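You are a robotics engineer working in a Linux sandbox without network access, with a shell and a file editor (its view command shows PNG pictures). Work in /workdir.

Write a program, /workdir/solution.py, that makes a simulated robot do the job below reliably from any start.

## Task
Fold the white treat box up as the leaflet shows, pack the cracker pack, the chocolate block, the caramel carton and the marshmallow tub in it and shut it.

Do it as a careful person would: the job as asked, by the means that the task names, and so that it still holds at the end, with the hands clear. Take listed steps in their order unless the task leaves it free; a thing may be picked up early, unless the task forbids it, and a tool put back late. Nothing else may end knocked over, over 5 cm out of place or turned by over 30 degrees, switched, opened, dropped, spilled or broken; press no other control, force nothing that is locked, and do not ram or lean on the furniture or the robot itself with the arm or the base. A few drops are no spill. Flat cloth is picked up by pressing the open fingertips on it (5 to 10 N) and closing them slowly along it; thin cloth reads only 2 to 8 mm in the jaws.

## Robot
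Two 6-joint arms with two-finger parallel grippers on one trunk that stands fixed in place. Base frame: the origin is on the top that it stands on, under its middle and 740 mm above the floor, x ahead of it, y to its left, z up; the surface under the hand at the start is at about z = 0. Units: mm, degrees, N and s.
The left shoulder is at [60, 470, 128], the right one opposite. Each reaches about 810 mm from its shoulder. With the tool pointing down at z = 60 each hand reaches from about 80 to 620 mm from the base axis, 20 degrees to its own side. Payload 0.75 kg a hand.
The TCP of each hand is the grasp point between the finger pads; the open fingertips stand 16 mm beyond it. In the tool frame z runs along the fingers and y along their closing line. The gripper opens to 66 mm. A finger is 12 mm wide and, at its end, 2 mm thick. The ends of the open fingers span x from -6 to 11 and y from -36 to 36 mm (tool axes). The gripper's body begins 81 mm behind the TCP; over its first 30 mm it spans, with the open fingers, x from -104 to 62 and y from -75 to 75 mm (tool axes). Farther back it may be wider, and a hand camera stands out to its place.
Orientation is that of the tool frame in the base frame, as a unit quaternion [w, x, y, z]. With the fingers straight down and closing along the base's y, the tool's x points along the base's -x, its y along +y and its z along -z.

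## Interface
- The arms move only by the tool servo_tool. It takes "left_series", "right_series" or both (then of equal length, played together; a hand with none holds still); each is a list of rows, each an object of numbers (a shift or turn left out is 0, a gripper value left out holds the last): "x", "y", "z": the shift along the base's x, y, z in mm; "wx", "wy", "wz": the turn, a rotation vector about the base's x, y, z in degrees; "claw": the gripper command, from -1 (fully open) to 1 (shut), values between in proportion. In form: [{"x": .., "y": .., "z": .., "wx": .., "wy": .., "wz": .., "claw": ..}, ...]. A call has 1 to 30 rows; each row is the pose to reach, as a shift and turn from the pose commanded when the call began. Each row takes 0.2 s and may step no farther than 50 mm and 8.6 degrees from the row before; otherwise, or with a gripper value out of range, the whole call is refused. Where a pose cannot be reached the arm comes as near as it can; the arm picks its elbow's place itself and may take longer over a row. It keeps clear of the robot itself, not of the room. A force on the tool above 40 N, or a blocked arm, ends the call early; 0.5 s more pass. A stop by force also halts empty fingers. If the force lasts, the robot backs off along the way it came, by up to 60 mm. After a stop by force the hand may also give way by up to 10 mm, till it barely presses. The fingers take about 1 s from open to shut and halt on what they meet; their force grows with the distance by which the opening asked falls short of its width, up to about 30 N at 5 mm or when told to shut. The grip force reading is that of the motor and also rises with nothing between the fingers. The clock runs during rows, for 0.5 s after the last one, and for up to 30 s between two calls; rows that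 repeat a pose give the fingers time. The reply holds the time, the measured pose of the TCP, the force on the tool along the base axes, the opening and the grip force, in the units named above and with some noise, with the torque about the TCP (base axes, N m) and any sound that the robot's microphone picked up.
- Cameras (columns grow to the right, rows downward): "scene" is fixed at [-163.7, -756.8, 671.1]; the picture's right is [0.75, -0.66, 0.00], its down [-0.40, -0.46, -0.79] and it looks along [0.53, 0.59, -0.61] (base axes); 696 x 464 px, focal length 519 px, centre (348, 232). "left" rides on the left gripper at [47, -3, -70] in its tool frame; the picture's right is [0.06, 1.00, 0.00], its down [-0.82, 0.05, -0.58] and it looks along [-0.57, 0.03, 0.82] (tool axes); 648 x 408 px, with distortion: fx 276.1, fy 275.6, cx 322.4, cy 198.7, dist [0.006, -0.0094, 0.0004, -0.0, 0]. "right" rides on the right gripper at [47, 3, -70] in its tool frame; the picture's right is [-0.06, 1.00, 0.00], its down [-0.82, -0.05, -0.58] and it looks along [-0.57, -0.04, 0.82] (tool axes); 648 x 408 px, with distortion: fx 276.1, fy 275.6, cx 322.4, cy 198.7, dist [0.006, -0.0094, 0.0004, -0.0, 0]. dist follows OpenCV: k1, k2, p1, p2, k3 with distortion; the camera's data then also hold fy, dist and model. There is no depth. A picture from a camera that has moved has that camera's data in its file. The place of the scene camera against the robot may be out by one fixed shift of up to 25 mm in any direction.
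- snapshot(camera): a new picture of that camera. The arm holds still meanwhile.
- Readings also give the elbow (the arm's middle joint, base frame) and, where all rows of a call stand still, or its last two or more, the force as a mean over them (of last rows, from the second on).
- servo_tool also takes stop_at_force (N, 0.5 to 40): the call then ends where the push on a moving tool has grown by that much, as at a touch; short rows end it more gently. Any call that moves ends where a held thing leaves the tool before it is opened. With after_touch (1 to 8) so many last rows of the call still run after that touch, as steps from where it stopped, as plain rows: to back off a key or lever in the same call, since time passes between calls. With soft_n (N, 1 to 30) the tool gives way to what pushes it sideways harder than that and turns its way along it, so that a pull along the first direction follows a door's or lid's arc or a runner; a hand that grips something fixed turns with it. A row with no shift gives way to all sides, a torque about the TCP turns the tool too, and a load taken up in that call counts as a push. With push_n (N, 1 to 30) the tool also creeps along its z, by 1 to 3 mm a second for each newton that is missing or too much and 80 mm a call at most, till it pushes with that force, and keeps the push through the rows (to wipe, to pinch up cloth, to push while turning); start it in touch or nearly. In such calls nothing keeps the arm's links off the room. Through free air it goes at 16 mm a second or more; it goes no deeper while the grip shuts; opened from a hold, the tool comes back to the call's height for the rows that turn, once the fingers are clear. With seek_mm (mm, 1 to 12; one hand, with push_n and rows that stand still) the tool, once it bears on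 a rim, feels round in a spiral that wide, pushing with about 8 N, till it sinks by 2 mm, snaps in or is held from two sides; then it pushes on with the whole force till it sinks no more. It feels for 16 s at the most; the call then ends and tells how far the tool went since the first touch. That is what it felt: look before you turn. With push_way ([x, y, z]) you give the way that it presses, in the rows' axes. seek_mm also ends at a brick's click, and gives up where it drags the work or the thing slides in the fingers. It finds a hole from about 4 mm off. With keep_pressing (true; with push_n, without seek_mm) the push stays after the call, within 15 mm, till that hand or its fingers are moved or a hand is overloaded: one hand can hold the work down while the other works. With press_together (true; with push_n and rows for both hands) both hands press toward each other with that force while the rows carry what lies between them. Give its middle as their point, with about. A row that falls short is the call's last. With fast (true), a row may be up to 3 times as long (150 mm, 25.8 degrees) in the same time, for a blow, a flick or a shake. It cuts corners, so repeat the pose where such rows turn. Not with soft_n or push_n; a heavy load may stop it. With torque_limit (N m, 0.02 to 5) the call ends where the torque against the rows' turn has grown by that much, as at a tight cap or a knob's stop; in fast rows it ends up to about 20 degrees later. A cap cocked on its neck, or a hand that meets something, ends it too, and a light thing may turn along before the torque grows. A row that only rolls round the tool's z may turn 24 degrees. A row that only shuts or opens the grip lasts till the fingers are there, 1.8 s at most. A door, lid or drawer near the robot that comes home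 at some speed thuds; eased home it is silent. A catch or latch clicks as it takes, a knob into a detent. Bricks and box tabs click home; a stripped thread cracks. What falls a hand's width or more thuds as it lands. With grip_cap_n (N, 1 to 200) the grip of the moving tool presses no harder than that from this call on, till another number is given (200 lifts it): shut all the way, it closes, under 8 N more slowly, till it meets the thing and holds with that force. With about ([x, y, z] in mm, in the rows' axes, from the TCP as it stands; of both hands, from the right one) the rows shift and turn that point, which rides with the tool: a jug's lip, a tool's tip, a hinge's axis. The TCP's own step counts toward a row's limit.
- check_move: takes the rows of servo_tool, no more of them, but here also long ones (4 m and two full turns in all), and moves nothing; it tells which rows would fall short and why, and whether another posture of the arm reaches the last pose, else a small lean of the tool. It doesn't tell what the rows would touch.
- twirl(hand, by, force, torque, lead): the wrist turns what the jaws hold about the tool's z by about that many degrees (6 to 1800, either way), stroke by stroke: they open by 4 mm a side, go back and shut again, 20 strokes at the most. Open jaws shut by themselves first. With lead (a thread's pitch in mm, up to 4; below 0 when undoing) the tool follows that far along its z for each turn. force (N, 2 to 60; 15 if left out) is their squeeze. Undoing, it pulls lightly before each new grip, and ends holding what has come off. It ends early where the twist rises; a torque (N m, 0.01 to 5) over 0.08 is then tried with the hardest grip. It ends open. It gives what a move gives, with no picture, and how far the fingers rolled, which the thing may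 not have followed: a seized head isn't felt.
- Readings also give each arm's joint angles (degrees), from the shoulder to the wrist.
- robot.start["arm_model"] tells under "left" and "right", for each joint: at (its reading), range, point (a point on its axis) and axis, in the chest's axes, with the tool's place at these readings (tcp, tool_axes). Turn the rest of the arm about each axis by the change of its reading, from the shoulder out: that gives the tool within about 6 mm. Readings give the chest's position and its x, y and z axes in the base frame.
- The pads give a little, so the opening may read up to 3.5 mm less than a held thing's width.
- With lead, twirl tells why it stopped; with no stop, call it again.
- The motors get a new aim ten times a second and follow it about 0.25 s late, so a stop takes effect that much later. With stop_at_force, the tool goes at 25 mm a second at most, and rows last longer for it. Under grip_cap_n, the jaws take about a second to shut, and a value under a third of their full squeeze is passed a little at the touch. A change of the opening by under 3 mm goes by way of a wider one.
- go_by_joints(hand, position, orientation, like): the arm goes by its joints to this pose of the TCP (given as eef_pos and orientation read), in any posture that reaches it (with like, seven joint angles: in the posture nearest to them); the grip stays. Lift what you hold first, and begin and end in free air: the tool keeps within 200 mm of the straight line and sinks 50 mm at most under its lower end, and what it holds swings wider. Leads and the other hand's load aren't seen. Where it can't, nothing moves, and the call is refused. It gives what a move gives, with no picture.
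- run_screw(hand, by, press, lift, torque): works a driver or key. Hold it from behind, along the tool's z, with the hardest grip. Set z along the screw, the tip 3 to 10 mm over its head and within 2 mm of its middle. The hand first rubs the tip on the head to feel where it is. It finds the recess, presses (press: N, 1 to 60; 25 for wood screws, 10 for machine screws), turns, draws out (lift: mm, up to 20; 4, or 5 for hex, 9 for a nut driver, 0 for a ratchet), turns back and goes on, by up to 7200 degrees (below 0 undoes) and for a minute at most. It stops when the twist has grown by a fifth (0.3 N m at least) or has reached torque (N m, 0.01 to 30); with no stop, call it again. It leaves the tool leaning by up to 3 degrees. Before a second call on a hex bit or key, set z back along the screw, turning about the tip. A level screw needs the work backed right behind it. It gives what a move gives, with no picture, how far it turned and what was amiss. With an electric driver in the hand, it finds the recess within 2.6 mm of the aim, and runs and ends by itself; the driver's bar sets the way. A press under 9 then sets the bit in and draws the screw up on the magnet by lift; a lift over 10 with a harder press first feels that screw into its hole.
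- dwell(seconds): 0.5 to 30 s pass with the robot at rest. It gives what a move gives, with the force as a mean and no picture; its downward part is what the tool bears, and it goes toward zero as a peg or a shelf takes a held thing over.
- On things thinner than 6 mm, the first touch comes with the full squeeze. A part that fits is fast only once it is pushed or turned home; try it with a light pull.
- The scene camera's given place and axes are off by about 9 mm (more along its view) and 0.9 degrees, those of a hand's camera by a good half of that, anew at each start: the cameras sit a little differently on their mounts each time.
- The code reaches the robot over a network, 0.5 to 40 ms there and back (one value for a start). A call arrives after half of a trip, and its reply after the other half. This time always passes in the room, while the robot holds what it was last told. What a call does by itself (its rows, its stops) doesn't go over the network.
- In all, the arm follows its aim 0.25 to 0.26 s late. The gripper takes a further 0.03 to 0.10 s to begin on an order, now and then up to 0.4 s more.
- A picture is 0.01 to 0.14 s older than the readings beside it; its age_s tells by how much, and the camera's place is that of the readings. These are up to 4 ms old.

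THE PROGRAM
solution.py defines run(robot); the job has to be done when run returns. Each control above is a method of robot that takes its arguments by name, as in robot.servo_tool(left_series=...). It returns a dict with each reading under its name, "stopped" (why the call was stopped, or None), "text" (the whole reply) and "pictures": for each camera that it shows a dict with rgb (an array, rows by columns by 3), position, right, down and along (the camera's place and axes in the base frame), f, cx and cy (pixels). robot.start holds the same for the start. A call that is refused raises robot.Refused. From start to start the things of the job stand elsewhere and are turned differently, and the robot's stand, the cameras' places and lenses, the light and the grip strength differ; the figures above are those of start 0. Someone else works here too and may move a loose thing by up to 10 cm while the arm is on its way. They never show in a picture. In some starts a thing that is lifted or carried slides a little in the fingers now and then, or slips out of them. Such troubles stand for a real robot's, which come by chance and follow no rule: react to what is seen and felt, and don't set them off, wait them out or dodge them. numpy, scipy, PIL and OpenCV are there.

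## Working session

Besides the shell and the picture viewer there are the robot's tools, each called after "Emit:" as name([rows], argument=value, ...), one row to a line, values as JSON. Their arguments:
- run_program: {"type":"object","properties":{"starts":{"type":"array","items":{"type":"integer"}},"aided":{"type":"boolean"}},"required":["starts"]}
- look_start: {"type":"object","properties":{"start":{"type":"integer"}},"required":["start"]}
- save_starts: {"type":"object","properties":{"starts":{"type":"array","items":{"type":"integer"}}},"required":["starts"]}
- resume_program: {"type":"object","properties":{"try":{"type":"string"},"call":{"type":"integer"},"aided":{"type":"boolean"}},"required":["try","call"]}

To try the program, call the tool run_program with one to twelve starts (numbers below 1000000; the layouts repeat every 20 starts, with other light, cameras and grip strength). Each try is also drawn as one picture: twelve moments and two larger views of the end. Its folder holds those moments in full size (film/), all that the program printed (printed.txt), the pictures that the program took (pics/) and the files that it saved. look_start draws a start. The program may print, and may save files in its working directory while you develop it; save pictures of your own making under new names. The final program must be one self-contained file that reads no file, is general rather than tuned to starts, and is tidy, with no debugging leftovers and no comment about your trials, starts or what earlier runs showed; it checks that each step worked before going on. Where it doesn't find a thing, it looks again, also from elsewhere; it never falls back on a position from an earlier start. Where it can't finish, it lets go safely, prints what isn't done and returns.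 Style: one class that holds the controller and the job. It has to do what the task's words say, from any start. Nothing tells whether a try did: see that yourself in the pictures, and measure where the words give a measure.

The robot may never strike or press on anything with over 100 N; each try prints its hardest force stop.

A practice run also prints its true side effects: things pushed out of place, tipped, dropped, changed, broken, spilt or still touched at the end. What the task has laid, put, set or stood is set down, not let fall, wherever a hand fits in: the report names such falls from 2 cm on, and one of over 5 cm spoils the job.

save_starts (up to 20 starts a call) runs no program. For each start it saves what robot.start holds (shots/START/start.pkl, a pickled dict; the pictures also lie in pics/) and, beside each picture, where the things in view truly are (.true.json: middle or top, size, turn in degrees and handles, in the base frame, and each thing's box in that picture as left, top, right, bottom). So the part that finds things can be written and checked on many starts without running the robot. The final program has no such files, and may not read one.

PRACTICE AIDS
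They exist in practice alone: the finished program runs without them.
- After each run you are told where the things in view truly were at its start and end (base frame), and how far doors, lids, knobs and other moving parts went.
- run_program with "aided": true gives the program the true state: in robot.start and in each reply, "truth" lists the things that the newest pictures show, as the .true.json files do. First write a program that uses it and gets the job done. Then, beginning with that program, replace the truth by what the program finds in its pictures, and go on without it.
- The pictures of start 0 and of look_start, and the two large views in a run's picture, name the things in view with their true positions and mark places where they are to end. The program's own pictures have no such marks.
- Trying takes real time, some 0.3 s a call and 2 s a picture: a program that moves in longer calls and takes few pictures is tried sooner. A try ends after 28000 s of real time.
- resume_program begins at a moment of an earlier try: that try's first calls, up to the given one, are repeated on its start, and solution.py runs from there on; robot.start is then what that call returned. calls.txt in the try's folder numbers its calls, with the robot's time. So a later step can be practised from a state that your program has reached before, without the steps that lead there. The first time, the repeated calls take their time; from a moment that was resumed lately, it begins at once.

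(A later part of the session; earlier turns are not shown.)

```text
truly, at the end (base frame, mm): white treat box inside top [299.0, 94.0, 3.0], turned -179.0 degrees; white treat box wall top middle [298.0, 189.0, 50.0], turned to 87.6 degrees (shut 90.0, open 0.0); palm crown middle [230.0, 390.0, 13.0], turned -90.0 degrees; coconut collar middle [350.0, 390.0, 15.0], turned -90.0 degrees; white treat box front wall middle [298.0, 192.0, 26.0], turned to 89.4 degrees (shut 90.0, open 0.0); white treat box inner wall middle [298.0, 185.0, 26.0], turned to 91.5 degrees (shut 90.0, open 0.0); white treat box lid flap middle [298.0, 181.0, 23.0], turned to 85.9 degrees (shut 90.0, open 0.0); medium trunk ring middle [290.0, 495.0, 8.0], turned -90.0 degrees; small trunk ring middle [210.0, 495.0, 8.0], turned -90.0 degrees; large trunk ring middle [375.0, 495.0, 8.0], turned -90.0 degrees; top shoot middle [460.0, 427.0, 29.0], turned -90.0 degrees; white treat box lid middle [299.0, 89.0, 46.0], turned to 93.9 degrees (shut 90.0, open 0.0); white treat box right side middle [207.0, 94.0, 26.0], turned to 89.6 degrees (shut 90.0, open 0.0); white treat box right lid wing middle [212.0, 90.0, 27.0], turned to 89.1 degrees (shut 90.0, open 0.0); small coconut middle [460.0, 479.0, 21.0], turned -90.0 degrees; white treat box left lid wing middle [384.0, 92.0, 27.0], turned to 95.6 degrees (shut 90.0, open 0.0)
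truly, parts that move: white treat box left front ear turns from 90 (shut) to 0 (open) degrees: -0 at the start, -37 to 172 on the way, 89.6 at the end; white treat box front wall turns from 90 (shut) to 0 (open) degrees: -0 at the start, -0.2 to 90.5 on the way, 89.4 at the end; white treat box wall top turns from 90 (shut) to 0 (open) degrees: -0 at the start, -0.1 to 94.4 on the way, 87.6 at the end; white treat box inner wall turns from 90 (shut) to 0 (open) degrees: 0 at the start, 0 to 109.6 on the way, 91.5 at the end; white treat box left side turns from 90 (shut) to 0 (open) degrees: 0 at the start, 0 to 151.3 on the way, 89.5 at the end; white treat box right front ear turns from 90 (shut) to 0 (open) degrees: -0 at the start, -36.3 to 172 on the way, 89.6 at the end; white treat box right side turns from 90 (shut) to 0 (open) degrees: 0 at the start, 0 to 151.2 on the way, 89.6 at the end; white treat box left back ear turns from 90 (shut) to 0 (open) degrees: 0 at the start, -37.1 to 170.3 on the way, 90.6 at the end

start 449: the program ran to its end; ended at 2458 s after 1288 calls; force stops 0; side effects: none; picture: runs/091_start449/film.png
truly, at the start (base frame, mm): white treat box middle [224.0, -224.0, 2.0], turned -171.0 degrees; cracker pack middle [206.0, 66.0, 15.0], turned -91.0 degrees; white treat box inside top [224.0, -226.0, 3.0], turned -171.0 degrees; chocolate block middle [360.0, -8.0, 10.0], turned 139.0 degrees; caramel carton middle [190.0, 169.0, 15.0], turned -56.0 degrees; marshmallow tub middle [458.0, 34.0, 18.0], turned -50.0 degrees; white treat box left front ear middle [318.0, -85.0, 2.0], turned to -0.0 degrees (shut 90.0, open 0.0); white treat box inner wall middle [196.0, -51.0, 2.0], turned to 0.0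 degrees (shut 90.0, open 0.0); box leaflet middle [539.0, -232.0, 133.0], turned -88.0 degrees; white treat box left side middle [338.0, -206.0, 2.0], turned to 0.0 degrees (shut 90.0, open 0.0); white treat box wall top middle [200.0, -78.0, 2.0], turned to -0.0 degrees (shut 90.0, open 0.0); white treat box left back ear middle [357.0, -324.0, 2.0], turned to 0.0 degrees (shut 90.0, open 0.0); white treat box front wall middle [204.0, -105.0, 2.0], turned to -0.0 degrees (shut 90.0, open 0.0); white treat box back wall middle [243.0, -343.0, 2.0], turned to -0.0 degrees (shut 90.0, open 0.0); coconut collar middle [300.0, 290.0, 15.0], turned -90.0 degrees; white treat box left lid wing middle [366.0, -444.0, 2.0], turned to 0.0 degrees (shut 90.0, open 0.0)
truly, at the end (base frame, mm): coconut collar middle [300.0, 290.0, 15.0], turned -90.0 degrees; medium trunk ring middle [240.0, 395.0, 8.0], turned -90.0 degrees; palm crown middle [180.0, 290.0, 13.0], turned -90.0 degrees; white treat box wall top middle [296.0, 174.0, 50.0], turned to 88.9 degrees (shut 90.0, open 0.0); large trunk ring middle [325.0, 395.0, 8.0], turned -90.0 degrees; small trunk ring middle [160.0, 395.0, 8.0], turned -90.0 degrees; white treat box front wall middle [296.0, 178.0, 26.0], turned to 89.4 degrees (shut 90.0, open 0.0); top shoot middle [410.0, 327.0, 29.0], turned -90.0 degrees; white treat box inner wall middle [296.0, 171.0, 26.0], turned to 90.3 degrees (shut 90.0, open 0.0); white treat box lid flap middle [296.0, 167.0, 24.0], turned to 86.7 degrees (shut 90.0, open 0.0); small coconut middle [410.0, 379.0, 21.0], turned -90.0 degrees; medium trunk ring middle [240.0, 480.0, 8.0], turned -90.0 degrees; large trunk ring middle [325.0, 480.0, 8.0], turned -90.0 degrees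; small coconut middle [410.0, 431.0, 21.0], turned -90.0 degrees; small trunk ring middle [160.0, 480.0, 8.0], turned -90.0 degrees; coconut holder middle [410.0, 405.0, 7.0], turned -90.0 degrees
truly, parts that move: white treat box left front ear turns from 90 (shut) to 0 (open) degrees: -0 at the start, -26.7 to 172 on the way, 89.6 at the end; white treat box inner wall turns from 90 (shut) to 0 (open) degrees: 0 at the start, 0 to 110 on the way, 90.3 at the end; white treat box left side turns from 90 (shut) to 0 (open) degrees: 0 at the start, 0 to 148.3 on the way, 89.1 at the end; white treat box wall top turns from 90 (shut) to 0 (open) degrees: -0 at the start, -0.1 to 96.4 on the way, 88.9 at the end; white treat box left back ear turns from 90 (shut) to 0 (open) degrees: 0 at the start, -26.9 to 168.9 on the way, 91.7 at the end; white treat box front wall turns from 90 (shut) to 0 (open) degrees: -0 at the start, -0.2 to 90.2 on the way, 89.4 at the end; white treat box back wall turns from 90 (shut) to 0 (open) degrees: -0 at the start, -0.8 to 90.5 on the way, 88.5 at the end; white treat box left lid wing turns from 90 (shut) to 0 (open) degrees: 0 at the start, 0 to 172 on the way, 94 at the end
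Starting the step anew: the chocolate block is no longer under the hand

start 451: the program ran to its end; ended at 2523 s after 1287 calls; force stops 0; side effects: none; picture: runs/091_start451/film.png
truly, at the start (base frame, mm): white treat box middle [294.0, -83.0, 2.0], turned 167.0 degrees; cracker pack middle [224.0, 207.0, 15.0], turned -122.0 degrees; white treat box inside top [293.0, -85.0, 3.0], turned 167.0 degrees; chocolate block middle [102.0, 249.0, 10.0], turned -54.0 degrees; caramel carton middle [70.0, 122.0, 15.0], turned 176.0 degrees; marshmallow tub middle [399.0, 230.0, 18.0], turned 164.0 degrees; coconut collar middle [350.0, 440.0, 15.0], turned -90.0 degrees; white treat box front wall middle [321.0, 35.0, 2.0], turned to -0.0 degrees (shut 90.0, open 0.0); white treat box right side middle [181.0, -57.0, 2.0], turned to 0.0 degrees (shut 90.0, open 0.0); white treat box wall top middle [327.0, 61.0, 2.0], turned to -0.0 degrees (shut 90.0, open 0.0); top shoot middle [460.0, 477.0, 29.0], turned -90.0 degrees; white treat box right front ear middle [209.0, 62.0, 2.0], turned to -0.0 degrees (shut 90.0, open 0.0); white treat box left side middle [406.0, -109.0, 2.0], turned to 0.0 degrees (shut 90.0, open 0.0); white treat box inner wall middle [333.0, 87.0, 2.0], turned to 0.0 degrees (shut 90.0, open 0.0); white treat box left front ear middle [434.0, 10.0, 2.0], turned to -0.0 degrees (shut 90.0, open 0.0); palm crown middle [230.0, 440.0, 13.0], turned -90.0 degrees
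truly, at the end (base frame, mm): white treat box inside top [287.0, 83.0, 3.0], turned -179.0 degrees; white treat box wall top middle [285.0, 178.0, 50.0], turned to 82.7 degrees (shut 90.0, open 0.0); palm crown middle [230.0, 440.0, 13.0], turned -90.0 degrees; white treat box front wall middle [285.0, 181.0, 26.0], turned to 89.4 degrees (shut 90.0, open 0.0); white treat box inner wall middle [285.0, 174.0, 27.0], turned to 96.4 degrees (shut 90.0, open 0.0); white treat box lid flap middle [285.0, 170.0, 25.0], turned to 87.4 degrees (shut 90.0, open 0.0); coconut collar middle [350.0, 440.0, 15.0], turned -90.0 degrees; small trunk ring middle [210.0, 545.0, 8.0], turned -90.0 degrees; medium trunk ring middle [290.0, 545.0, 8.0], turned -90.0 degrees; white treat box lid middle [287.0, 79.0, 47.0], turned to 92.7 degrees (shut 90.0, open 0.0); white treat box right side middle [195.0, 83.0, 26.0], turned to 89.5 degrees (shut 90.0, open 0.0); white treat box right lid wing middle [200.0, 80.0, 28.0], turned to 89.2 degrees (shut 90.0, open 0.0); top shoot middle [460.0, 477.0, 29.0], turned -90.0 degrees; large trunk ring middle [375.0, 545.0, 8.0], turned -90.0 degrees; white treat box left lid wing middle [372.0, 83.0, 28.0], turned to 97.1 degrees (shut 90.0, open 0.0); white treat box left side middle [379.0, 86.0, 26.0], turned to 89.5 degrees (shut 90.0, open 0.0)
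truly, parts that move: white treat box front wall turns from 90 (shut) to 0 (open) degrees: -0 at the start, -0.2 to 90.4 on the way, 89.4 at the end; white treat box right side turns from 90 (shut) to 0 (open) degrees: 0 at the start, 0 to 148 on the way, 89.5 at the end; white treat box wall top turns from 90 (shut) to 0 (open) degrees: -0 at the start, -2.7 to 84.7 on the way, 82.7 at the end; white treat box right front ear turns from 90 (shut) to 0 (open) degrees: -0 at the start, -24.6 to 168.5 on the way, 89.6 at the end; white treat box left side turns from 90 (shut) to 0 (open) degrees: 0 at the start, 0 to 148.8 on the way, 89.5 at the end; white treat box inner wall turns from 90 (shut) to 0 (open) degrees: 0 at the start, 0 to 110.3 on the way, 96.4 at the end; white treat box left front ear turns from 90 (shut) to 0 (open) degrees: -0 at the start, -27.9 to 172 on the way, 89.6 at the end; white treat box back wall turns from 90 (shut) to 0 (open) degrees: -0 at the start, -0.4 to 90.6 on the way, 88.9 at the end
Starting the step anew: stopped in row 2 (left hand): the held thing left the tool; the commanded pose is now the measured one
Starting the step anew: the fingers do not get down round the caramel carton
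Starting the step anew: the left hand falls short
Starting the step anew: the fingers do not get down round the caramel carton
Starting the step anew: the fingers do not get down round the caramel carton

start 452: the program ran to its end; ended at 3207 s after 1638 calls; force stops 3, the hardest at 40 N; side effects: none; picture: runs/091_start452/film.png
truly, at the start (base frame, mm): white treat box middle [225.0, -224.0, 2.0], turned -165.0 degrees; cracker pack middle [167.0, 80.0, 15.0], turned -93.0 degrees; white treat box inside top [225.0, -226.0, 3.0], turned -165.0 degrees; chocolate block middle [296.0, 109.0, 10.0], turned -66.0 degrees; caramel carton middle [191.0, 282.0, 15.0], turned 44.0 degrees; marshmallow tub middle [420.0, 209.0, 18.0], turned -48.0 degrees; white treat box left side middle [336.0, -194.0, 2.0], turned to 0.0 degrees (shut 90.0, open 0.0); white treat box left front ear middle [304.0, -76.0, 2.0], turned to -0.0 degrees (shut 90.0, open 0.0); white treat box front wall middle [193.0, -108.0, 2.0], turned to -0.0 degrees (shut 90.0, open 0.0); box leaflet middle [542.0, -151.0, 133.0], turned -92.0 degrees; white treat box wall top middle [186.0, -82.0, 2.0], turned to -0.0 degrees (shut 90.0, open 0.0); white treat box inner wall middle [179.0, -56.0, 2.0], turned to 0.0 degrees (shut 90.0, open 0.0); white treat box left back ear middle [368.0, -310.0, 2.0], turned to 0.0 degrees (shut 90.0, open 0.0); white treat box back wall middle [257.0, -341.0, 2.0], turned to -0.0 degrees (shut 90.0, open 0.0); white treat box right side middle [113.0, -255.0, 2.0], turned to 0.0 degrees (shut 90.0, open 0.0); white treat box right front ear middle [81.0, -137.0, 2.0], turned to -0.0 degrees (shut 90.0, open 0.0)
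truly, at the end (base frame, mm): white treat box middle [302.0, 83.0, 2.0], turned -179.0 degrees; cracker pack middle [266.0, 48.0, 18.0], turned 0.0 degrees; white treat box inside top [302.0, 81.0, 3.0], turned -179.0 degrees; chocolate block middle [335.0, 120.0, 13.0], turned 3.0 degrees; caramel carton middle [102.0, 314.0, 15.0], turned 43.0 degrees; marshmallow tub middle [420.0, 209.0, 18.0], turned -48.0 degrees; white treat box lid flap middle [309.0, -237.0, 93.0], turned to 59.1 degrees (shut 90.0, open 0.0); coconut collar middle [300.0, 390.0, 15.0], turned -90.0 degrees; palm crown middle [180.0, 390.0, 13.0], turned -90.0 degrees; white treat box wall top middle [300.0, 176.0, 50.0], turned to 89.0 degrees (shut 90.0, open 0.0); white treat box right lid wing middle [220.0, -145.0, 65.0], turned to 89.3 degrees (shut 90.0, open 0.0); white treat box right front ear middle [237.0, 175.0, 26.0], turned to 89.6 degrees (shut 90.0, open 0.0); white treat box front wall middle [300.0, 180.0, 26.0], turned to 89.4 degrees (shut 90.0, open 0.0); white treat box inner wall middle [300.0, 173.0, 26.0], turned to 90.1 degrees (shut 90.0, open 0.0); white treat box lid middle [307.0, -146.0, 46.0], turned to -3.0 degrees (shut 90.0, open 0.0); medium trunk ring middle [240.0, 495.0, 8.0], turned -90.0 degrees
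truly, parts that move: white treat box left side turns from 90 (shut) to 0 (open) degrees: 0 at the start, 0 to 149.8 on the way, 89.1 at the end; white treat box left front ear turns from 90 (shut) to 0 (open) degrees: -0 at the start, -30.6 to 172 on the way, 89.6 at the end; white treat box front wall turns from 90 (shut) to 0 (open) degrees: -0 at the start, -0.2 to 90.5 on the way, 89.4 at the end; white treat box wall top turns from 90 (shut) to 0 (open) degrees: -0 at the start, -1.5 to 94.6 on the way, 89 at the end; white treat box inner wall turns from 90 (shut) to 0 (open) degrees: 0 at the start, 0 to 109.7 on the way, 90.1 at the end; white treat box left back ear turns from 90 (shut) to 0 (open) degrees: 0 at the start, -30.8 to 172 on the way, 91.8 at the end; white treat box back wall turns from 90 (shut) to 0 (open) degrees: -0 at the start, -0.2 to 20.7 on the way, 20.7 at the end; white treat box right side turns from 90 (shut) to 0 (open) degrees: 0 at the start, 0 to 149.5 on the way, 89.1 at the end
Starting the step anew: stopped in row 3 (right hand): the force on the tool passed its limit at 40 N (the readings are from after the stop); the commanded pose is now the measured one
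Starting the step anew: stopped in row 5 (right hand): the force on the tool passed its limit at 40 N (the readings are from after the stop); the commanded pose is now the measured one
Starting the step anew: stopped in row 11 (left hand): the force on the tool passed its limit at 40 N (the readings are from after the stop); the commanded pose is now the measured one
Starting the step anew: the caramel carton is no longer under the hand
Starting the step anew: the left hand falls short
Starting the step anew: the left hand falls short
Starting the step anew: the left hand falls short
Starting the step anew: the left hand falls short
Starting the step anew: the left hand falls short
Starting the step anew: the left hand falls short
Starting the step anew: the left hand falls short
Starting the step anew: the left hand falls short
Starting the step anew: the left hand falls short
Starting the step anew: the left hand falls short
Starting the step anew: the left hand falls short
Starting the step anew: the left hand falls short
Starting the step anew: the left hand falls short
Starting the step anew: the left hand falls short
Starting the step anew: the left hand falls short
Starting the step anew: the left hand falls short
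Starting the step anew: the left hand falls short
Starting the step anew: the left hand falls short
Starting the step anew: the left hand falls short
Starting the step anew: the left hand falls short
Starting the step anew: the left hand falls short
Not done: packing the treats, shutting the lid

start 455: the program ran to its end; ended at 2478 s after 1289 calls; force stops 1, the hardest at 40 N; side effects: none; picture: runs/091_start455/film.png
truly, at the start (base frame, mm): white treat box middle [232.0, -231.0, 2.0], turned 179.0 degrees; cracker pack middle [308.0, 24.0, 15.0], turned 85.0 degrees; white treat box inside top [232.0, -233.0, 3.0], turned 179.0 degrees; chocolate block middle [168.0, 202.0, 10.0], turned 101.0 degrees; caramel carton middle [430.0, 247.0, 15.0], turned -117.0 degrees; marshmallow tub middle [356.0, 130.0, 18.0], turned 36.0 degrees; white treat box left side middle [347.0, -233.0, 2.0], turned to 0.0 degrees (shut 90.0, open 0.0); white treat box left front ear middle [350.0, -111.0, 2.0], turned to -0.0 degrees (shut 90.0, open 0.0); white treat box left back ear middle [345.0, -354.0, 2.0], turned to 0.0 degrees (shut 90.0, open 0.0); box leaflet middle [583.0, -272.0, 133.0], turned -91.0 degrees; white treat box front wall middle [234.0, -110.0, 2.0], turned to -0.0 degrees (shut 90.0, open 0.0); white treat box wall top middle [235.0, -83.0, 2.0], turned to -0.0 degrees (shut 90.0, open 0.0); white treat box back wall middle [229.0, -352.0, 2.0], turned to -0.0 degrees (shut 90.0, open 0.0); white treat box inner wall middle [235.0, -56.0, 2.0], turned to 0.0 degrees (shut 90.0, open 0.0); coconut collar middle [350.0, 340.0, 15.0], turned -90.0 degrees; palm crown middle [230.0, 340.0, 13.0], turned -90.0 degrees
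truly, at the end (base frame, mm): white treat box inside top [311.0, 82.0, 3.0], turned -179.0 degrees; palm crown middle [230.0, 340.0, 13.0], turned -90.0 degrees; white treat box wall top middle [310.0, 177.0, 50.0], turned to 89.4 degrees (shut 90.0, open 0.0); coconut collar middle [350.0, 340.0, 15.0], turned -90.0 degrees; small trunk ring middle [210.0, 445.0, 8.0], turned -90.0 degrees; medium trunk ring middle [290.0, 445.0, 8.0], turned -90.0 degrees; white treat box front wall middle [310.0, 180.0, 26.0], turned to 89.4 degrees (shut 90.0, open 0.0); white treat box inner wall middle [310.0, 173.0, 26.0], turned to 89.8 degrees (shut 90.0, open 0.0); white treat box lid flap middle [310.0, 169.0, 24.0], turned to 86.0 degrees (shut 90.0, open 0.0); large trunk ring middle [375.0, 445.0, 8.0], turned -90.0 degrees; top shoot middle [460.0, 377.0, 29.0], turned -90.0 degrees; small trunk ring middle [210.0, 530.0, 8.0], turned -90.0 degrees; medium trunk ring middle [290.0, 530.0, 8.0], turned -90.0 degrees; small coconut middle [460.0, 429.0, 21.0], turned -90.0 degrees; white treat box lid middle [311.0, 77.0, 47.0], turned to 93.8 degrees (shut 90.0, open 0.0); white treat box right side middle [219.0, 83.0, 26.0], turned to 89.5 degrees (shut 90.0, open 0.0)
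truly, parts that move: white treat box left side turns from 90 (shut) to 0 (open) degrees: 0 at the start, 0 to 148.7 on the way, 89.5 at the end; white treat box left front ear turns from 90 (shut) to 0 (open) degrees: -0 at the start, -27 to 172 on the way, 89.6 at the end; white treat box left back ear turns from 90 (shut) to 0 (open) degrees: 0 at the start, -27.1 to 168.9 on the way, 90.2 at the end; white treat box front wall turns from 90 (shut) to 0 (open) degrees: -0 at the start, -0.1 to 90.1 on the way, 89.4 at the end; white treat box wall top turns from 90 (shut) to 0 (open) degrees: -0 at the start, -1.2 to 93.2 on the way, 89.4 at the end; white treat box back wall turns from 90 (shut) to 0 (open) degrees: -0 at the start, -0.4 to 90.5 on the way, 88 at the end; white treat box inner wall turns from 90 (shut) to 0 (open) degrees: 0 at the start, 0 to 108.7 on the way, 89.8 at the end; white treat box lid turns from 90 (shut) to 0 (open) degrees: 0 at the start, -3.1 to 93.8 on the way, 93.8 at the end
Starting the step anew: stopped in row 5 (right hand): the force on the tool passed its limit at 40 N (the readings are from after the stop); the commanded pose is now the measured one

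start 457: the program ran to its end; ended at 2816 s after 1423 calls; force stops 3, the hardest at 40 N; side effects: none; picture: runs/091_start457/film.png
truly, at the start (base frame, mm): white treat box middle [292.0, -249.0, 2.0], turned 163.0 degrees; cracker pack middle [421.0, 2.0, 15.0], turned -83.0 degrees; white treat box inside top [292.0, -251.0, 3.0], turned 163.0 degrees; chocolate block middle [429.0, 137.0, 10.0], turned 55.0 degrees; caramel carton middle [225.0, 62.0, 15.0], turned 75.0 degrees; marshmallow tub middle [310.0, 90.0, 18.0], turned 168.0 degrees; white treat box inner wall middle [344.0, -82.0, 2.0], turned to 0.0 degrees (shut 90.0, open 0.0); white treat box wall top middle [336.0, -107.0, 2.0], turned to -0.0 degrees (shut 90.0, open 0.0); coconut collar middle [350.0, 290.0, 15.0], turned -90.0 degrees; white treat box front wall middle [328.0, -133.0, 2.0], turned to -0.0 degrees (shut 90.0, open 0.0); white treat box right front ear middle [218.0, -98.0, 2.0], turned to -0.0 degrees (shut 90.0, open 0.0); white treat box left side middle [403.0, -283.0, 2.0], turned to 0.0 degrees (shut 90.0, open 0.0); palm crown middle [230.0, 290.0, 13.0], turned -90.0 degrees; white treat box back wall middle [257.0, -364.0, 2.0], turned to -0.0 degrees (shut 90.0, open 0.0); white treat box left back ear middle [368.0, -398.0, 2.0], turned to 0.0 degrees (shut 90.0, open 0.0); box leaflet middle [581.0, -240.0, 133.0], turned -90.0 degrees
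truly, at the end (base frame, mm): white treat box inside top [292.0, 85.0, 3.0], turned -177.0 degrees; palm crown middle [230.0, 290.0, 13.0], turned -90.0 degrees; small trunk ring middle [210.0, 395.0, 8.0], turned -90.0 degrees; medium trunk ring middle [290.0, 395.0, 8.0], turned -90.0 degrees; white treat box wall top middle [287.0, 180.0, 50.0], turned to 86.9 degrees (shut 90.0, open 0.0); coconut collar middle [350.0, 290.0, 15.0], turned -90.0 degrees; white treat box front wall middle [287.0, 183.0, 26.0], turned to 89.4 degrees (shut 90.0, open 0.0); white treat box inner wall middle [287.0, 176.0, 26.0], turned to 92.2 degrees (shut 90.0, open 0.0); white treat box lid flap middle [288.0, 172.0, 23.0], turned to 87.1 degrees (shut 90.0, open 0.0); large trunk ring middle [375.0, 395.0, 8.0], turned -90.0 degrees; small trunk ring middle [210.0, 480.0, 8.0], turned -90.0 degrees; medium trunk ring middle [290.0, 480.0, 8.0], turned -90.0 degrees; top shoot middle [460.0, 327.0, 29.0], turned -90.0 degrees; large trunk ring middle [375.0, 480.0, 8.0], turned -90.0 degrees; small coconut middle [460.0, 379.0, 21.0], turned -90.0 degrees; white treat box lid middle [292.0, 81.0, 46.0], turned to 92.9 degrees (shut 90.0, open 0.0)
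truly, parts that move: white treat box inner wall turns from 90 (shut) to 0 (open) degrees: 0 at the start, -0.5 to 110.2 on the way, 92.2 at the end; white treat box wall top turns from 90 (shut) to 0 (open) degrees: -0 at the start, -0.1 to 87.4 on the way, 86.9 at the end; white treat box front wall turns from 90 (shut) to 0 (open) degrees: -0 at the start, -0.2 to 90 on the way, 89.4 at the end; white treat box right front ear turns from 90 (shut) to 0 (open) degrees: -0 at the start, -42.4 to 172 on the way, 89.6 at the end; white treat box left side turns from 90 (shut) to 0 (open) degrees: 0 at the start, 0 to 150.7 on the way, 89.5 at the end; white treat box back wall turns from 90 (shut) to 0 (open) degrees: -0 at the start, -0.4 to 90.5 on the way, 89.2 at the end; white treat box left back ear turns from 90 (shut) to 0 (open) degrees: 0 at the start, -36.1 to 172 on the way, 92 at the end; white treat box right back ear turns from 90 (shut) to 0 (open) degrees: 0 at the start, -42.5 to 171.6 on the way, 92.3 at the end
Starting the step anew: stopped in row 13 (right hand): the force on the tool passed its limit at 40 N (the readings are from after the stop); the commanded pose is now the measured one
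Starting the step anew: stopped in row 11 (right hand): the force on the tool passed its limit at 40 N (the readings are from after the stop); the commanded pose is now the measured one
Starting the step anew: stopped in row 3 (left hand): the force on the tool passed its limit at 40 N (the readings are from after the stop); the commanded pose is now the measured one

start 458: the program ran to its end; ended at 2513 s after 1291 calls; force stops 0; side effects: none; picture: runs/091_start458/film.png
truly, at the start (base frame, mm): white treat box middle [244.0, -148.0, 2.0], turned 160.0 degrees; cracker pack middle [233.0, 145.0, 15.0], turned 146.0 degrees; white treat box inside top [244.0, -150.0, 3.0], turned 160.0 degrees; chocolate block middle [481.0, 228.0, 10.0], turned -14.0 degrees; caramel carton middle [353.0, 100.0, 15.0], turned 72.0 degrees; marshmallow tub middle [111.0, 139.0, 18.0], turned 57.0 degrees; white treat box left front ear middle [394.0, -72.0, 2.0], turned to -0.0 degrees (shut 90.0, open 0.0); white treat box front wall middle [285.0, -34.0, 2.0], turned to -0.0 degrees (shut 90.0, open 0.0); white treat box wall top middle [294.0, -9.0, 2.0], turned to -0.0 degrees (shut 90.0, open 0.0); white treat box left side middle [353.0, -187.0, 2.0], turned to 0.0 degrees (shut 90.0, open 0.0); white treat box inner wall middle [303.0, 17.0, 2.0], turned to 0.0 degrees (shut 90.0, open 0.0); box leaflet middle [593.0, -103.0, 133.0], turned -88.0 degrees; white treat box right front ear middle [177.0, 6.0, 2.0], turned to -0.0 degrees (shut 90.0, open 0.0); white treat box right side middle [135.0, -109.0, 2.0], turned to 0.0 degrees (shut 90.0, open 0.0); coconut collar middle [350.0, 440.0, 15.0], turned -90.0 degrees; white treat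 box left back ear middle [313.0, -300.0, 2.0], turned to 0.0 degrees (shut 90.0, open 0.0)
truly, at the end (base frame, mm): white treat box wall top middle [308.0, 177.0, 50.0], turned to 85.8 degrees (shut 90.0, open 0.0); palm crown middle [230.0, 440.0, 13.0], turned -90.0 degrees; white treat box front wall middle [308.0, 181.0, 26.0], turned to 89.4 degrees (shut 90.0, open 0.0); white treat box inner wall middle [308.0, 173.0, 26.0], turned to 93.3 degrees (shut 90.0, open 0.0); white treat box lid flap middle [308.0, 169.0, 24.0], turned to 86.2 degrees (shut 90.0, open 0.0); coconut collar middle [350.0, 440.0, 15.0], turned -90.0 degrees; white treat box lid middle [310.0, 77.0, 47.0], turned to 93.7 degrees (shut 90.0, open 0.0); medium trunk ring middle [290.0, 545.0, 8.0], turned -90.0 degrees; small trunk ring middle [210.0, 545.0, 8.0], turned -90.0 degrees; white treat box right side middle [218.0, 82.0, 26.0], turned to 89.5 degrees (shut 90.0, open 0.0); white treat box right lid wing middle [223.0, 78.0, 28.0], turned to 89.2 degrees (shut 90.0, open 0.0); top shoot middle [460.0, 477.0, 29.0], turned -90.0 degrees; large trunk ring middle [375.0, 545.0, 8.0], turned -90.0 degrees; white treat box left lid wing middle [395.0, 82.0, 28.0], turned to 95.2 degrees (shut 90.0, open 0.0); white treat box left side middle [402.0, 86.0, 26.0], turned to 89.5 degrees (shut 90.0, open 0.0); small coconut middle [460.0, 529.0, 21.0], turned -90.0 degrees
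truly, parts that move: white treat box left front ear turns from 90 (shut) to 0 (open) degrees: -0 at the start, -28.1 to 172 on the way, 89.6 at the end; white treat box front wall turns from 90 (shut) to 0 (open) degrees: -0 at the start, -0.2 to 90.4 on the way, 89.4 at the end; white treat box wall top turns from 90 (shut) to 0 (open) degrees: -0 at the start, -1.5 to 90 on the way, 85.8 at the end; white treat box left side turns from 90 (shut) to 0 (open) degrees: 0 at the start, 0 to 149.1 on the way, 89.5 at the end; white treat box inner wall turns from 90 (shut) to 0 (open) degrees: 0 at the start, 0 to 110 on the way, 93.3 at the end; white treat box right front ear turns from 90 (shut) to 0 (open) degrees: -0 at the start, -27.8 to 172 on the way, 89.6 at the end; white treat box right side turns from 90 (shut) to 0 (open) degrees: 0 at the start, 0 to 149 on the way, 89.5 at the end; white treat box left back ear turns from 90 (shut) to 0 (open) degrees: 0 at the start, -28.2 to 172 on the way, 90.3 at the end
```

```bash
cd /workdir/src; cat d_treats.py; cd ../runs/091_start452; tail -62 calls.txt | awk '{printf "%s:%s:%s ",$1,$2,substr($4,1,2)}'
```

```text
    # ------------------------------------------------------------------ finding the treats

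    def plan(self, view, centre, radius, z, cell):
        """A square of the plane at height z as a view shows it: points, colours, free part."""
        span = np.arange(-radius, radius, cell)
        grid = np.stack(np.meshgrid(centre[0] + span, centre[1] + span, z), -1)[:, :, 0]
        pixels = self.project(view, grid)
        return (grid, self.pick(view.colour, pixels) / self.white[view.hand],
                self.pick(view.free, pixels))

    @staticmethod
    def edge_field(image, faint):
        """Directions of an image's edges as doubled angles; all but faint edges count alike."""
        down, across = np.gradient(np.atleast_3d(image), axis=(0, 1))
        field = np.dstack([(across ** 2 - down ** 2).sum(2), 2 * (across * down).sum(2)])
        return np.float32(field / ((across ** 2 + down ** 2).sum(2, keepdims=True) + faint ** 2))

    def patterns(self, name, yaw, cell):
        """The print on a treat's top and the edge field of its outline, turned by yaw."""
        treat, (ink, top) = TREATS[name], np.zeros((2, 401, 401), np.float32)
        for half, y, height in treat.lines:
            corners = np.rint(200 + 4 * np.array([(-half, y - height / 2), (half, y + height / 2)]))
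            cv2.rectangle(ink, *corners.astype(int), 1, -1)
        corner = 2 * np.array(treat.size[:2])
        if name == TUB:
            cv2.circle(top, (200, 200), corner[0], 1, -1)
        else:
            cv2.rectangle(top, 200 - corner, 200 + corner, 1, -1)
            cv2.rectangle(ink, 212 - corner, 188 + corner, 1, 5)

        def turned(image, margin):
            half = int(((corner[0] if name == TUB else norm(corner)) / 4 + margin) / cell)
            turn = cv2.getRotationMatrix2D((200, 200), -yaw, 1 / (4 * cell))
            turn[:, 2] += half - 200
            return cv2.warpAffine(cv2.GaussianBlur(image, (0, 0), 6), turn, (2 * half + 1,) * 2)

        return turned(ink, -3), self.edge_field(turned(top, 5), .3 * cell)

    def match_treat(self, view, name, centre, radius, cell=2.):
        """Best match of a treat's print, outline and colour near a place: its score and pose.
        The hue counts for more than the colour itself, since glare leaves it as it is."""
        treat = TREATS[name]
        grid, colour, free = self.plan(view, centre, radius + 50, treat.size[2], cell)

        def blur(image, width):
            return cv2.GaussianBlur(image, (0, 0), width / cell)

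        red = colour[..., 0] + .1
        paper = cv2.morphologyEx(red, cv2.MORPH_OPEN if treat.ink > 0 else cv2.MORPH_CLOSE,
                                 cv2.getStructuringElement(cv2.MORPH_ELLIPSE, (int(11 / cell) | 1,) * 2))
        in_shadow = min(.8, view.place[2] / 300)
        ink = blur(abs(np.log(red / paper)) * free * ((paper > in_shadow) | (treat.ink > 0)), 1.2)
        off = np.log((blur(colour, 7) + .25) / (vec(*treat.colour) + .25))
        same_colour = blur(free / (1 + off.var(2) / .004 + off.mean(2) ** 2 / .09), 7)
        tint, hue = (c - np.mean(c, -1, keepdims=True) for c in (blur(colour, 9), treat.colour))
        pure = (tint @ hue / norm(hue)).clip(0) ** 2
        same_hue = blur(free, 9) * pure / (16 * norm(tint) ** 2 - 15 * pure + .03 ** 2)
        window = self.patterns(name, 0, cell)[0].shape
        spread = np.sqrt(abs(cv2.blur(ink ** 2, window) - cv2.blur(ink, window) ** 2) + .025 ** 2)
        edges = self.edge_field(np.log(colour + .15), .03 * cell) * free[..., None]
        best = 0, centre
        for yaw in np.arange(0, 360, 4 * cell):
            label, outline = self.patterns(name, yaw, cell)
            printed = cv2.matchTemplate(ink, label, cv2.TM_CCOEFF) / (label.size * label.std())
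            shaped = cv2.matchTemplate(edges, outline, cv2.TM_CCORR) / norm(outline).sum()
            both = (np.pad(printed, len(label) // 2) / spread).clip(0) * np.pad(shaped, len(outline) // 2)
            score = np.sqrt(both.clip(0)) * (.3 + .2 * same_colour + .5 * same_hue)
            if score.max() > best[0]:
                best = score.max(), vec(*grid.reshape(-1, 3)[score.argmax(), :2], yaw)
        return best

    def spot_treat(self, name, views):
        """Poses at which a treat seems to lie in these views, the likeliest first."""
        matches = sorted((self.match_treat(view, name, view.place, 330) for view in views),
                         key=lambda match: -match[0])
        poses = []
        for score, pose in matches:
            if score > .35 and all(norm((pose - other)[:2]) > 40 for other in poses):
                poses.append(pose)
        return poses[:3]

    def bare_spots(self, views):
        """Places on the table as (x, y, distance to the nearest thing that is no treat)."""
        total = count = 1e-5
        for view in views:
            grid, colour, free = self.plan(view, (300, 150), 400, 0, 4)
            weight = (free * (view.place[2] / norm(grid - view.place)) ** 8)[..., None]
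            total, count = total + weight * colour, count + weight
        table = cv2.GaussianBlur(100 * np.log(total / count + .1) + 231, (0, 0), 2).astype(np.uint8)
        odd = cv2.absdiff(table, cv2.medianBlur(table, 41)).max(2)
        edges = cv2.morphologyEx(table, cv2.MORPH_GRADIENT, np.ones((5, 5))).max(2)
        brink = (edges > 25) & (grid[..., 0] > 400)
        bare = (odd < 24) & ~brink & (table.max(2) > 120)
        for pose in self.treats.values():
            bare |= norm(grid[..., :2] - pose[:2]) < 62
        gap = 4 * cv2.distanceTransform(bare.astype(np.uint8), cv2.DIST_L2, 5)
        return np.dstack([grid[..., :2], gap])[::3, ::3].reshape(-1, 3)

    # ------------------------------------------------------------------ moving the treats

    def merit(self, hand, tip, tool):
        """How well a hand can work in a pose near the table; below zero if it cannot."""
        if not all(self.reachable(hand, tip + z * UP, tool, 8) for z in (0, 115)):
            return -1
        q = self.inverse(hand, tip + 60 * UP, tool)
        strain = 2 * max(0, 65 - q[2]) + abs(q[5]) / 50
        return 200 + min(self.room(tip, tool), 50) - strain - 300 * (1 + tool[2, 2])

    @staticmethod
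    def grip_pose(name, pose, lean):
        """Fingertip point and tool axes for holding a treat by its long sides."""
        tool = rot(z=pose[2]) @ rot(y=lean) @ DOWN
        return placed(pose, (4 - 8 * sin(lean), 0, TREATS[name].size[2] / 4 + 1)), tool

    def choose_grip(self, name, pose):
        """Hand, turn and lean with which a treat is taken best: the left hand if it can."""
        for hand in HANDS:
            merit, turn, lean = max(
                (self.merit(hand, *self.grip_pose(name, pose + turn * UP, lean)), turn, lean)
                for turn in (np.arange(0, 360, 15) - pose[2] if name == TUB else (0, 180))
                for lean in (0, -10, 10, -20, 20))
            if merit > 0:
                return hand, turn, lean
        return None

    def draw_near(self, name, pose):
        """Drags a treat that lies too far off to be gripped toward the nearer arm, by its top."""
        hand = min(HANDS, key=lambda hand: norm((pose - SHOULDER[hand])[:2]))
        bearing = rot(z=atan2(*(pose - SHOULDER[hand])[1::-1]))
        tool, top, back = bearing @ rot(y=-32) @ DOWN, (TREATS[name].size[2] + 4) * UP, -bearing[:, 0]
        above = placed(pose, top + 60 * UP) + 20 * back
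        if not self.reachable(hand, above, tool, 5):
            return pose
        self.stand_by(OTHER[hand])
        self.travel(hand, above, tool, over=85)
        score, seen = self.match_treat(self.look(hand), name, pose, 40)
        if score < .42:
            return pose
        tip = placed(seen, top)
        self.approach(hand, (tip + 14 * UP, tool, 24))
        self.move(hand, (tip, tool), (tip, tool, 24, -7 * UP), (tip, tool, 24, 4 * back - 7 * UP),
                  (tip + 70 * back, tool), step=5)
        self.move(hand, (tip + 70 * back + 20 * UP, tool, 24, NO_FORCE), step=10)
        return seen + 70 * back

    def inspect(self, name, pose):
        """Hovers over a treat till two looks agree on its pose; None if it is not there."""
        sure = False
        for aside, height in (0, 110), (0, 85), (45, 110), (90, 115), (-25, 100), (25, 85), (0, 85):
            if self.choose_grip(name, pose) is None:
                pose = self.draw_near(name, pose)
            grip = self.choose_grip(name, pose)
            if grip is None:
                return None
            hand, turn, lean = grip
            tip, tool = self.grip_pose(name, pose + turn * UP, lean)
            tip, shifted = tip + height * UP, tip + height * UP + aside * tool[:, 0] * (1, 1, 0)
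            if (self.reachable(hand, shifted, tool, 5)
                    and self.room(shifted, tool) > min(20, self.room(tip, tool) - 10)):
                tip = shifted
            self.stand_by(OTHER[hand])
            self.travel(hand, tip, tool, over=85)
            view = self.look(hand)
            score, seen = self.match_treat(view, name, pose, 130)
            agrees = score > .28 and norm((seen - pose)[:2]) < 8
            if agrees and (sure or score > .42) and height < 110:
                return self.match_treat(view, name, seen, 6, 1.)[1]
            if score > .38:
                pose, sure = seen, True
        return None

    def guesses(self, name):
        """Where a treat was seen last, then where new surveys of the table suggest."""
        if name in self.treats:
            yield self.treats[name]
        for hand in HANDS:
            yield from self.spot_treat(name, self.survey(hand))

    def find_treat(self, name):
        for guess in self.guesses(name):
            pose = self.inspect(name, guess)
            if pose is not None and self.choose_grip(name, pose):
                self.treats[name] = pose
                return pose
        raise InterruptedError(f"the {name} is not to be seen")

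    def glance(self, hand, tip, tool):
        """Looks down on a place; False if a treat has been moved there since it was last seen."""
        self.travel(hand, tip + 90 * UP, tool, over=85)
        view = self.look(hand)
        for name, pose in self.treats.items():
            score, seen = self.match_treat(view, name, tip, 110)
            if score > .42 and norm((seen - tip)[:2]) < 80 and norm((seen - pose)[:2]) > 15:
                self.treats[name] = seen
                if norm((self.find_treat(name) - pose)[:2]) > 15:
                    return False
        return True

    def take(self, hand, name, tip, tool, height):
        """Goes down to a treat, with a last look from just above it, and lifts it."""
        self.stand_by(OTHER[hand])
        self.travel(hand, tip + 60 * UP, tool, over=85)
        self.approach(hand, (tip + 38 * UP, tool))
        score, seen = self.match_treat(self.look(hand), name, tip, 30)
        if score < .2 - self.attempt / 100 or norm((seen - self.treats[name])[:2]) > 8:
            raise InterruptedError(f"the {name} is no longer under the hand")
        self.move(hand, (tip, tool), step=5, settle=4)
        if norm(self.pose(hand)[0] - tip) > 8:
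            raise InterruptedError(f"the fingers do not get down round the {name}")
        self.move(hand, (tip, tool, 0), settle=3, grip_cap_n=20)
        self.held = hand, name
        if self.holding():
            self.move(hand, (tip + height * UP, tool), step=20)
        if not self.holding():
            raise InterruptedError(f"the {name} is not in the hand")

    def carry(self, name, grip, target, height):
        """Moves a treat to a pose. If it bears on something there, it goes back where it was."""
        hand, turn, lean = grip
        ends = [self.grip_pose(name, pose, lean) for pose in (target, self.treats[name] + turn * UP)]
        if self.glance(hand, *ends[0]):
            self.take(hand, name, *ends[1], height)
            for tip, tool in ends:
                self.travel(hand, tip + height * UP, tool, 0, over=tip[2] + height)
                self.approach(hand, (tip + (height - 12) * UP, tool))
                self.move(hand, (tip + 8 * UP, tool), step=9, settle=3)
                if self.pose(hand)[0][2] < tip[2] + 16:
                    break
            self.let_go()

    def holding(self):
        return bool(self.held) and abs(self.opening(self.held[0]) + 3 - TREATS[self.held[1]].size[1]) < 9

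    def let_go(self):
        """Sets down what is held, eases the fingers open and lifts both hands clear."""
        if self.held:
            hand, name = self.held
            tip, tool = self.goal[hand][:2]
            self.treats[name] = vec(tip[0], tip[1], atan2(-tool[0, 1], tool[1, 1]))
            low = vec(tip[0], tip[1], self.grip_pose(name, tip, 0)[0][2] - 1)
            with suppress(InterruptedError):
                if self.holding():
                    self.move(hand, (low, tool, 0), step=5, settle=3)
            self.held = None
        for hand in HANDS:
            tip, tool = self.goal[hand][:2]
            if tip[2] < 100:
                self.move(hand, (tip, tool, min(self.opening(hand) + 11, OPEN), NO_FORCE), jaw=OPEN,
                          settle=4, slippery=True, grip_cap_n=200)
                self.move(hand, (vec(tip[0], tip[1], 100), tool), step=15, slippery=True)

    @staticmethod
    def off_work_space(points):
        """How far points lie from the ground over which the box's middle moves."""
        return norm(points[..., :2] - np.clip(points[..., :2], (200, -500), (350, 75)))

    def spare_pose(self, name, grip):
        """The nearest bare spot outside the work space or, for the right hand, in easy reach of
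        the left one."""
        hand, turn, lean = grip
        pose, spots = self.treats[name], self.spots
        gap = np.min([spots[:, 2]] + [norm((spots - other)[:, :2]) - 42
                                      for key, other in self.treats.items() if key != name], 0)
        reach = norm((spots - SHOULDER[LEFT])[:, :2])
        fit = (gap > 35) & (reach > 170) & (reach < 560) & (spots[:, 0] > 10)
        if hand == LEFT:
            fit &= (self.off_work_space(spots) > 158) & (abs(spots[:, 1] - 270) < 110)
        gap = np.minimum(gap, self.off_stands(spots[:, 0], spots[:, 1], 100) - 65)
        cost = norm((spots - pose)[:, :2]) + 30 * np.maximum(0, 55 - gap)
        for x, y, _ in spots[fit][cost[fit].argsort()]:
            merit, change = max(
                (self.merit(hand, *self.grip_pose(name, (x, y, pose[2] + turn + change), lean))
                 - abs(change) / 15, change) for change in range(-180, 180, 30))
            if merit > 170:
                return vec(x, y, pose[2] + turn + change)
        raise InterruptedError(f"there is no room to set the {name} aside")

    def find_treats(self):
        """Finds the treats, the bare spots round them and the lane between the leaflet stands."""
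        views = self.survey(LEFT)
        for name in TREATS:
            for pose in self.spot_treat(name, views)[:1]:
                self.treats[name] = pose
        for name in TREATS:
            self.find_treat(name)
        self.spots = self.bare_spots(views)
        x, y, gap = self.spots.T
        taken, middle = y[(abs(x - 575) <= 6) & (gap < 8)], np.mean(self.lane)
        self.lane = taken[taken < middle].max(initial=-200), taken[taken > middle].min(initial=500)
        return True

    def set_aside(self, name):
        pose = self.find_treat(name)
        grip = self.choose_grip(name, pose)
        if self.off_work_space(pose) > 150 and pose[1] > 0:
            return True
        self.carry(name, grip, self.spare_pose(name, grip), 46)
        return False

    def clear_work_space(self):
        return all(self.set_aside(name) for name in TREATS)

    def pack(self, name):
        pose = self.find_treat(name)
        places = [placed(self.box, (*TREATS[name].place, self.box[2] + turn)) for turn in (0, 180)]
        miss = wrap(pose - places[0], vec(9999, 9999, 180)) * (1, 1, .5 * (name != TUB))
        if norm(miss) < 8 + .7 * self.attempt:
            return True
        grip = hand, _, lean = self.choose_grip(name, pose)
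        place = max(places, key=lambda place: self.merit(LEFT, *self.grip_pose(name, place, lean)))
        self.carry(name, grip, place if hand == LEFT else self.spare_pose(name, grip), 66)
        return False

    def pack_treats(self):
        self.locate(LEFT, 0, 85, ACROSS[LEFT], height=100)
        return all(self.pack(name) for name in TREATS)
1577:3082.7:sn 1578:3090.0:se 1579:3091.6:se 1580:3091.6:sn 1581:3093.3:se 1582:3094.8:se 1583:3096.8:se 1584:3100.1:se 1585:3100.1:sn 1586:3102.1:se 1587:3102.2:sn 1588:3104.1:se 1589:3104.2:sn 1590:3109.2:se 1591:3109.3:sn 1592:3111.0:se 1593:3111.0:sn 1594:3118.6:se 1595:3120.1:se 1596:3120.1:sn 1597:3122.0:se 1598:3122.0:sn 1599:3126.9:se 1600:3126.9:sn 1601:3128.7:se 1602:3128.7:sn 1603:3135.8:se 1604:3135.9:sn 1605:3143.3:se 1606:3144.9:se 1607:3144.9:sn 1608:3146.4:se 1609:3148.0:se 1610:3149.9:se 1611:3153.3:se 1612:3153.3:sn 1613:3155.3:se 1614:3155.3:sn 1615:3157.3:se 1616:3157.3:sn 1617:3162.6:se 1618:3162.6:sn 1619:3164.4:se 1620:3164.4:sn 1621:3172.2:se 1622:3173.7:se 1623:3173.8:sn 1624:3175.6:se 1625:3175.6:sn 1626:3180.5:se 1627:3180.5:sn 1628:3182.3:se 1629:3182.3:sn 1630:3189.7:se 1631:3189.8:sn 1632:3197.5:se 1633:3199.0:se 1634:3199.0:sn 1635:3200.7:se 1636:3202.3:se 1637:3204.2:se 1638:3207.2:se 
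```

View /workdir/runs/091_start452/film.png

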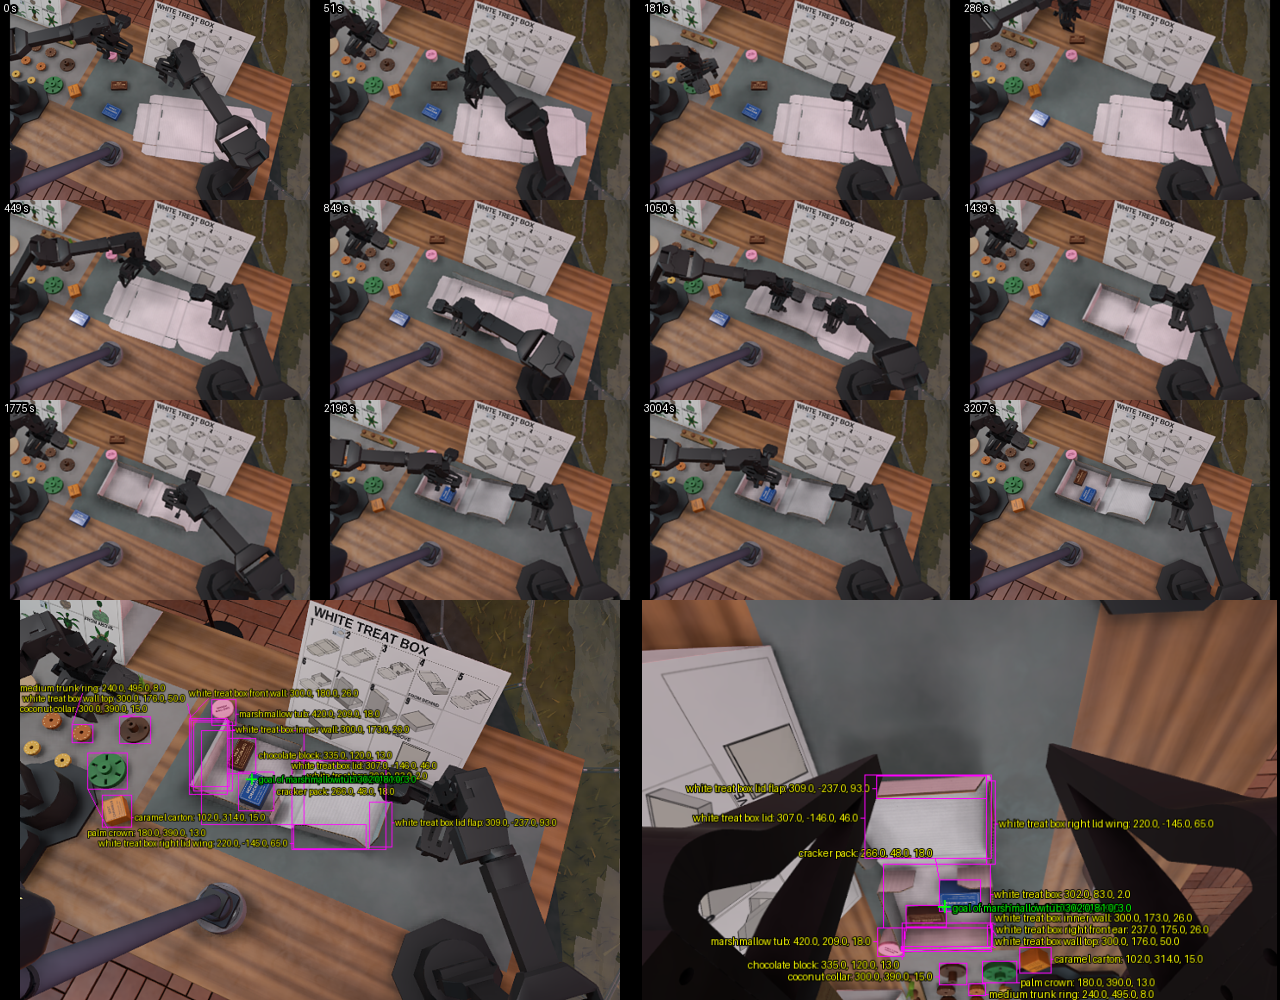

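```bash
cd /workdir/src; cat > x14.py <<'E'
def experiment(j):
    rng=np.random.default_rng(0); out=[]; R=j.robot.r
    j.stand_by(RIGHT); j.travel(LEFT,vec(170,260,130),rot(z=-62)@DOWN); t0=time.time()
    while len(out)<260:
        a=rng.uniform(-105,-35); d=rng.uniform(130,235); p=vec(60+d*cos(a),470+d*sin(a),a+rng.uniform(-170,170)); lean=rng.choice((0,0,-10,10,-20,20))
        if not out: p=vec(102,314,43); lean=0
        tip,tool=j.grip_pose('caramel carton',p,lean)
        if j.merit(LEFT,tip,tool)<0: continue
        q0,q1=j.inverse(LEFT,*j.goal[LEFT][:2]),j.inverse(LEFT,tip+90*UP,tool)
        way=[j.forward(LEFT,q0+f*(q1-q0))[:2] for f in (.5,1)]+[(tip+z*UP,tool) for z in (40,0)]
        try: r=R.check_move(left_series=[j.row(LEFT,*w,OPEN) for w in way])
        except R.Refused as e: r={'text':'REFUSED '+str(e)}
        out.append((tip,tool,{k:v for k,v in r.items() if k!='pictures'}))
        if len(out)<7: j.say(p,lean,r['text'][:500])
    pickle.dump(out,open('checks.pkl','wb'))
E
./mk.sh x14.py
```

```text
(no output)
```

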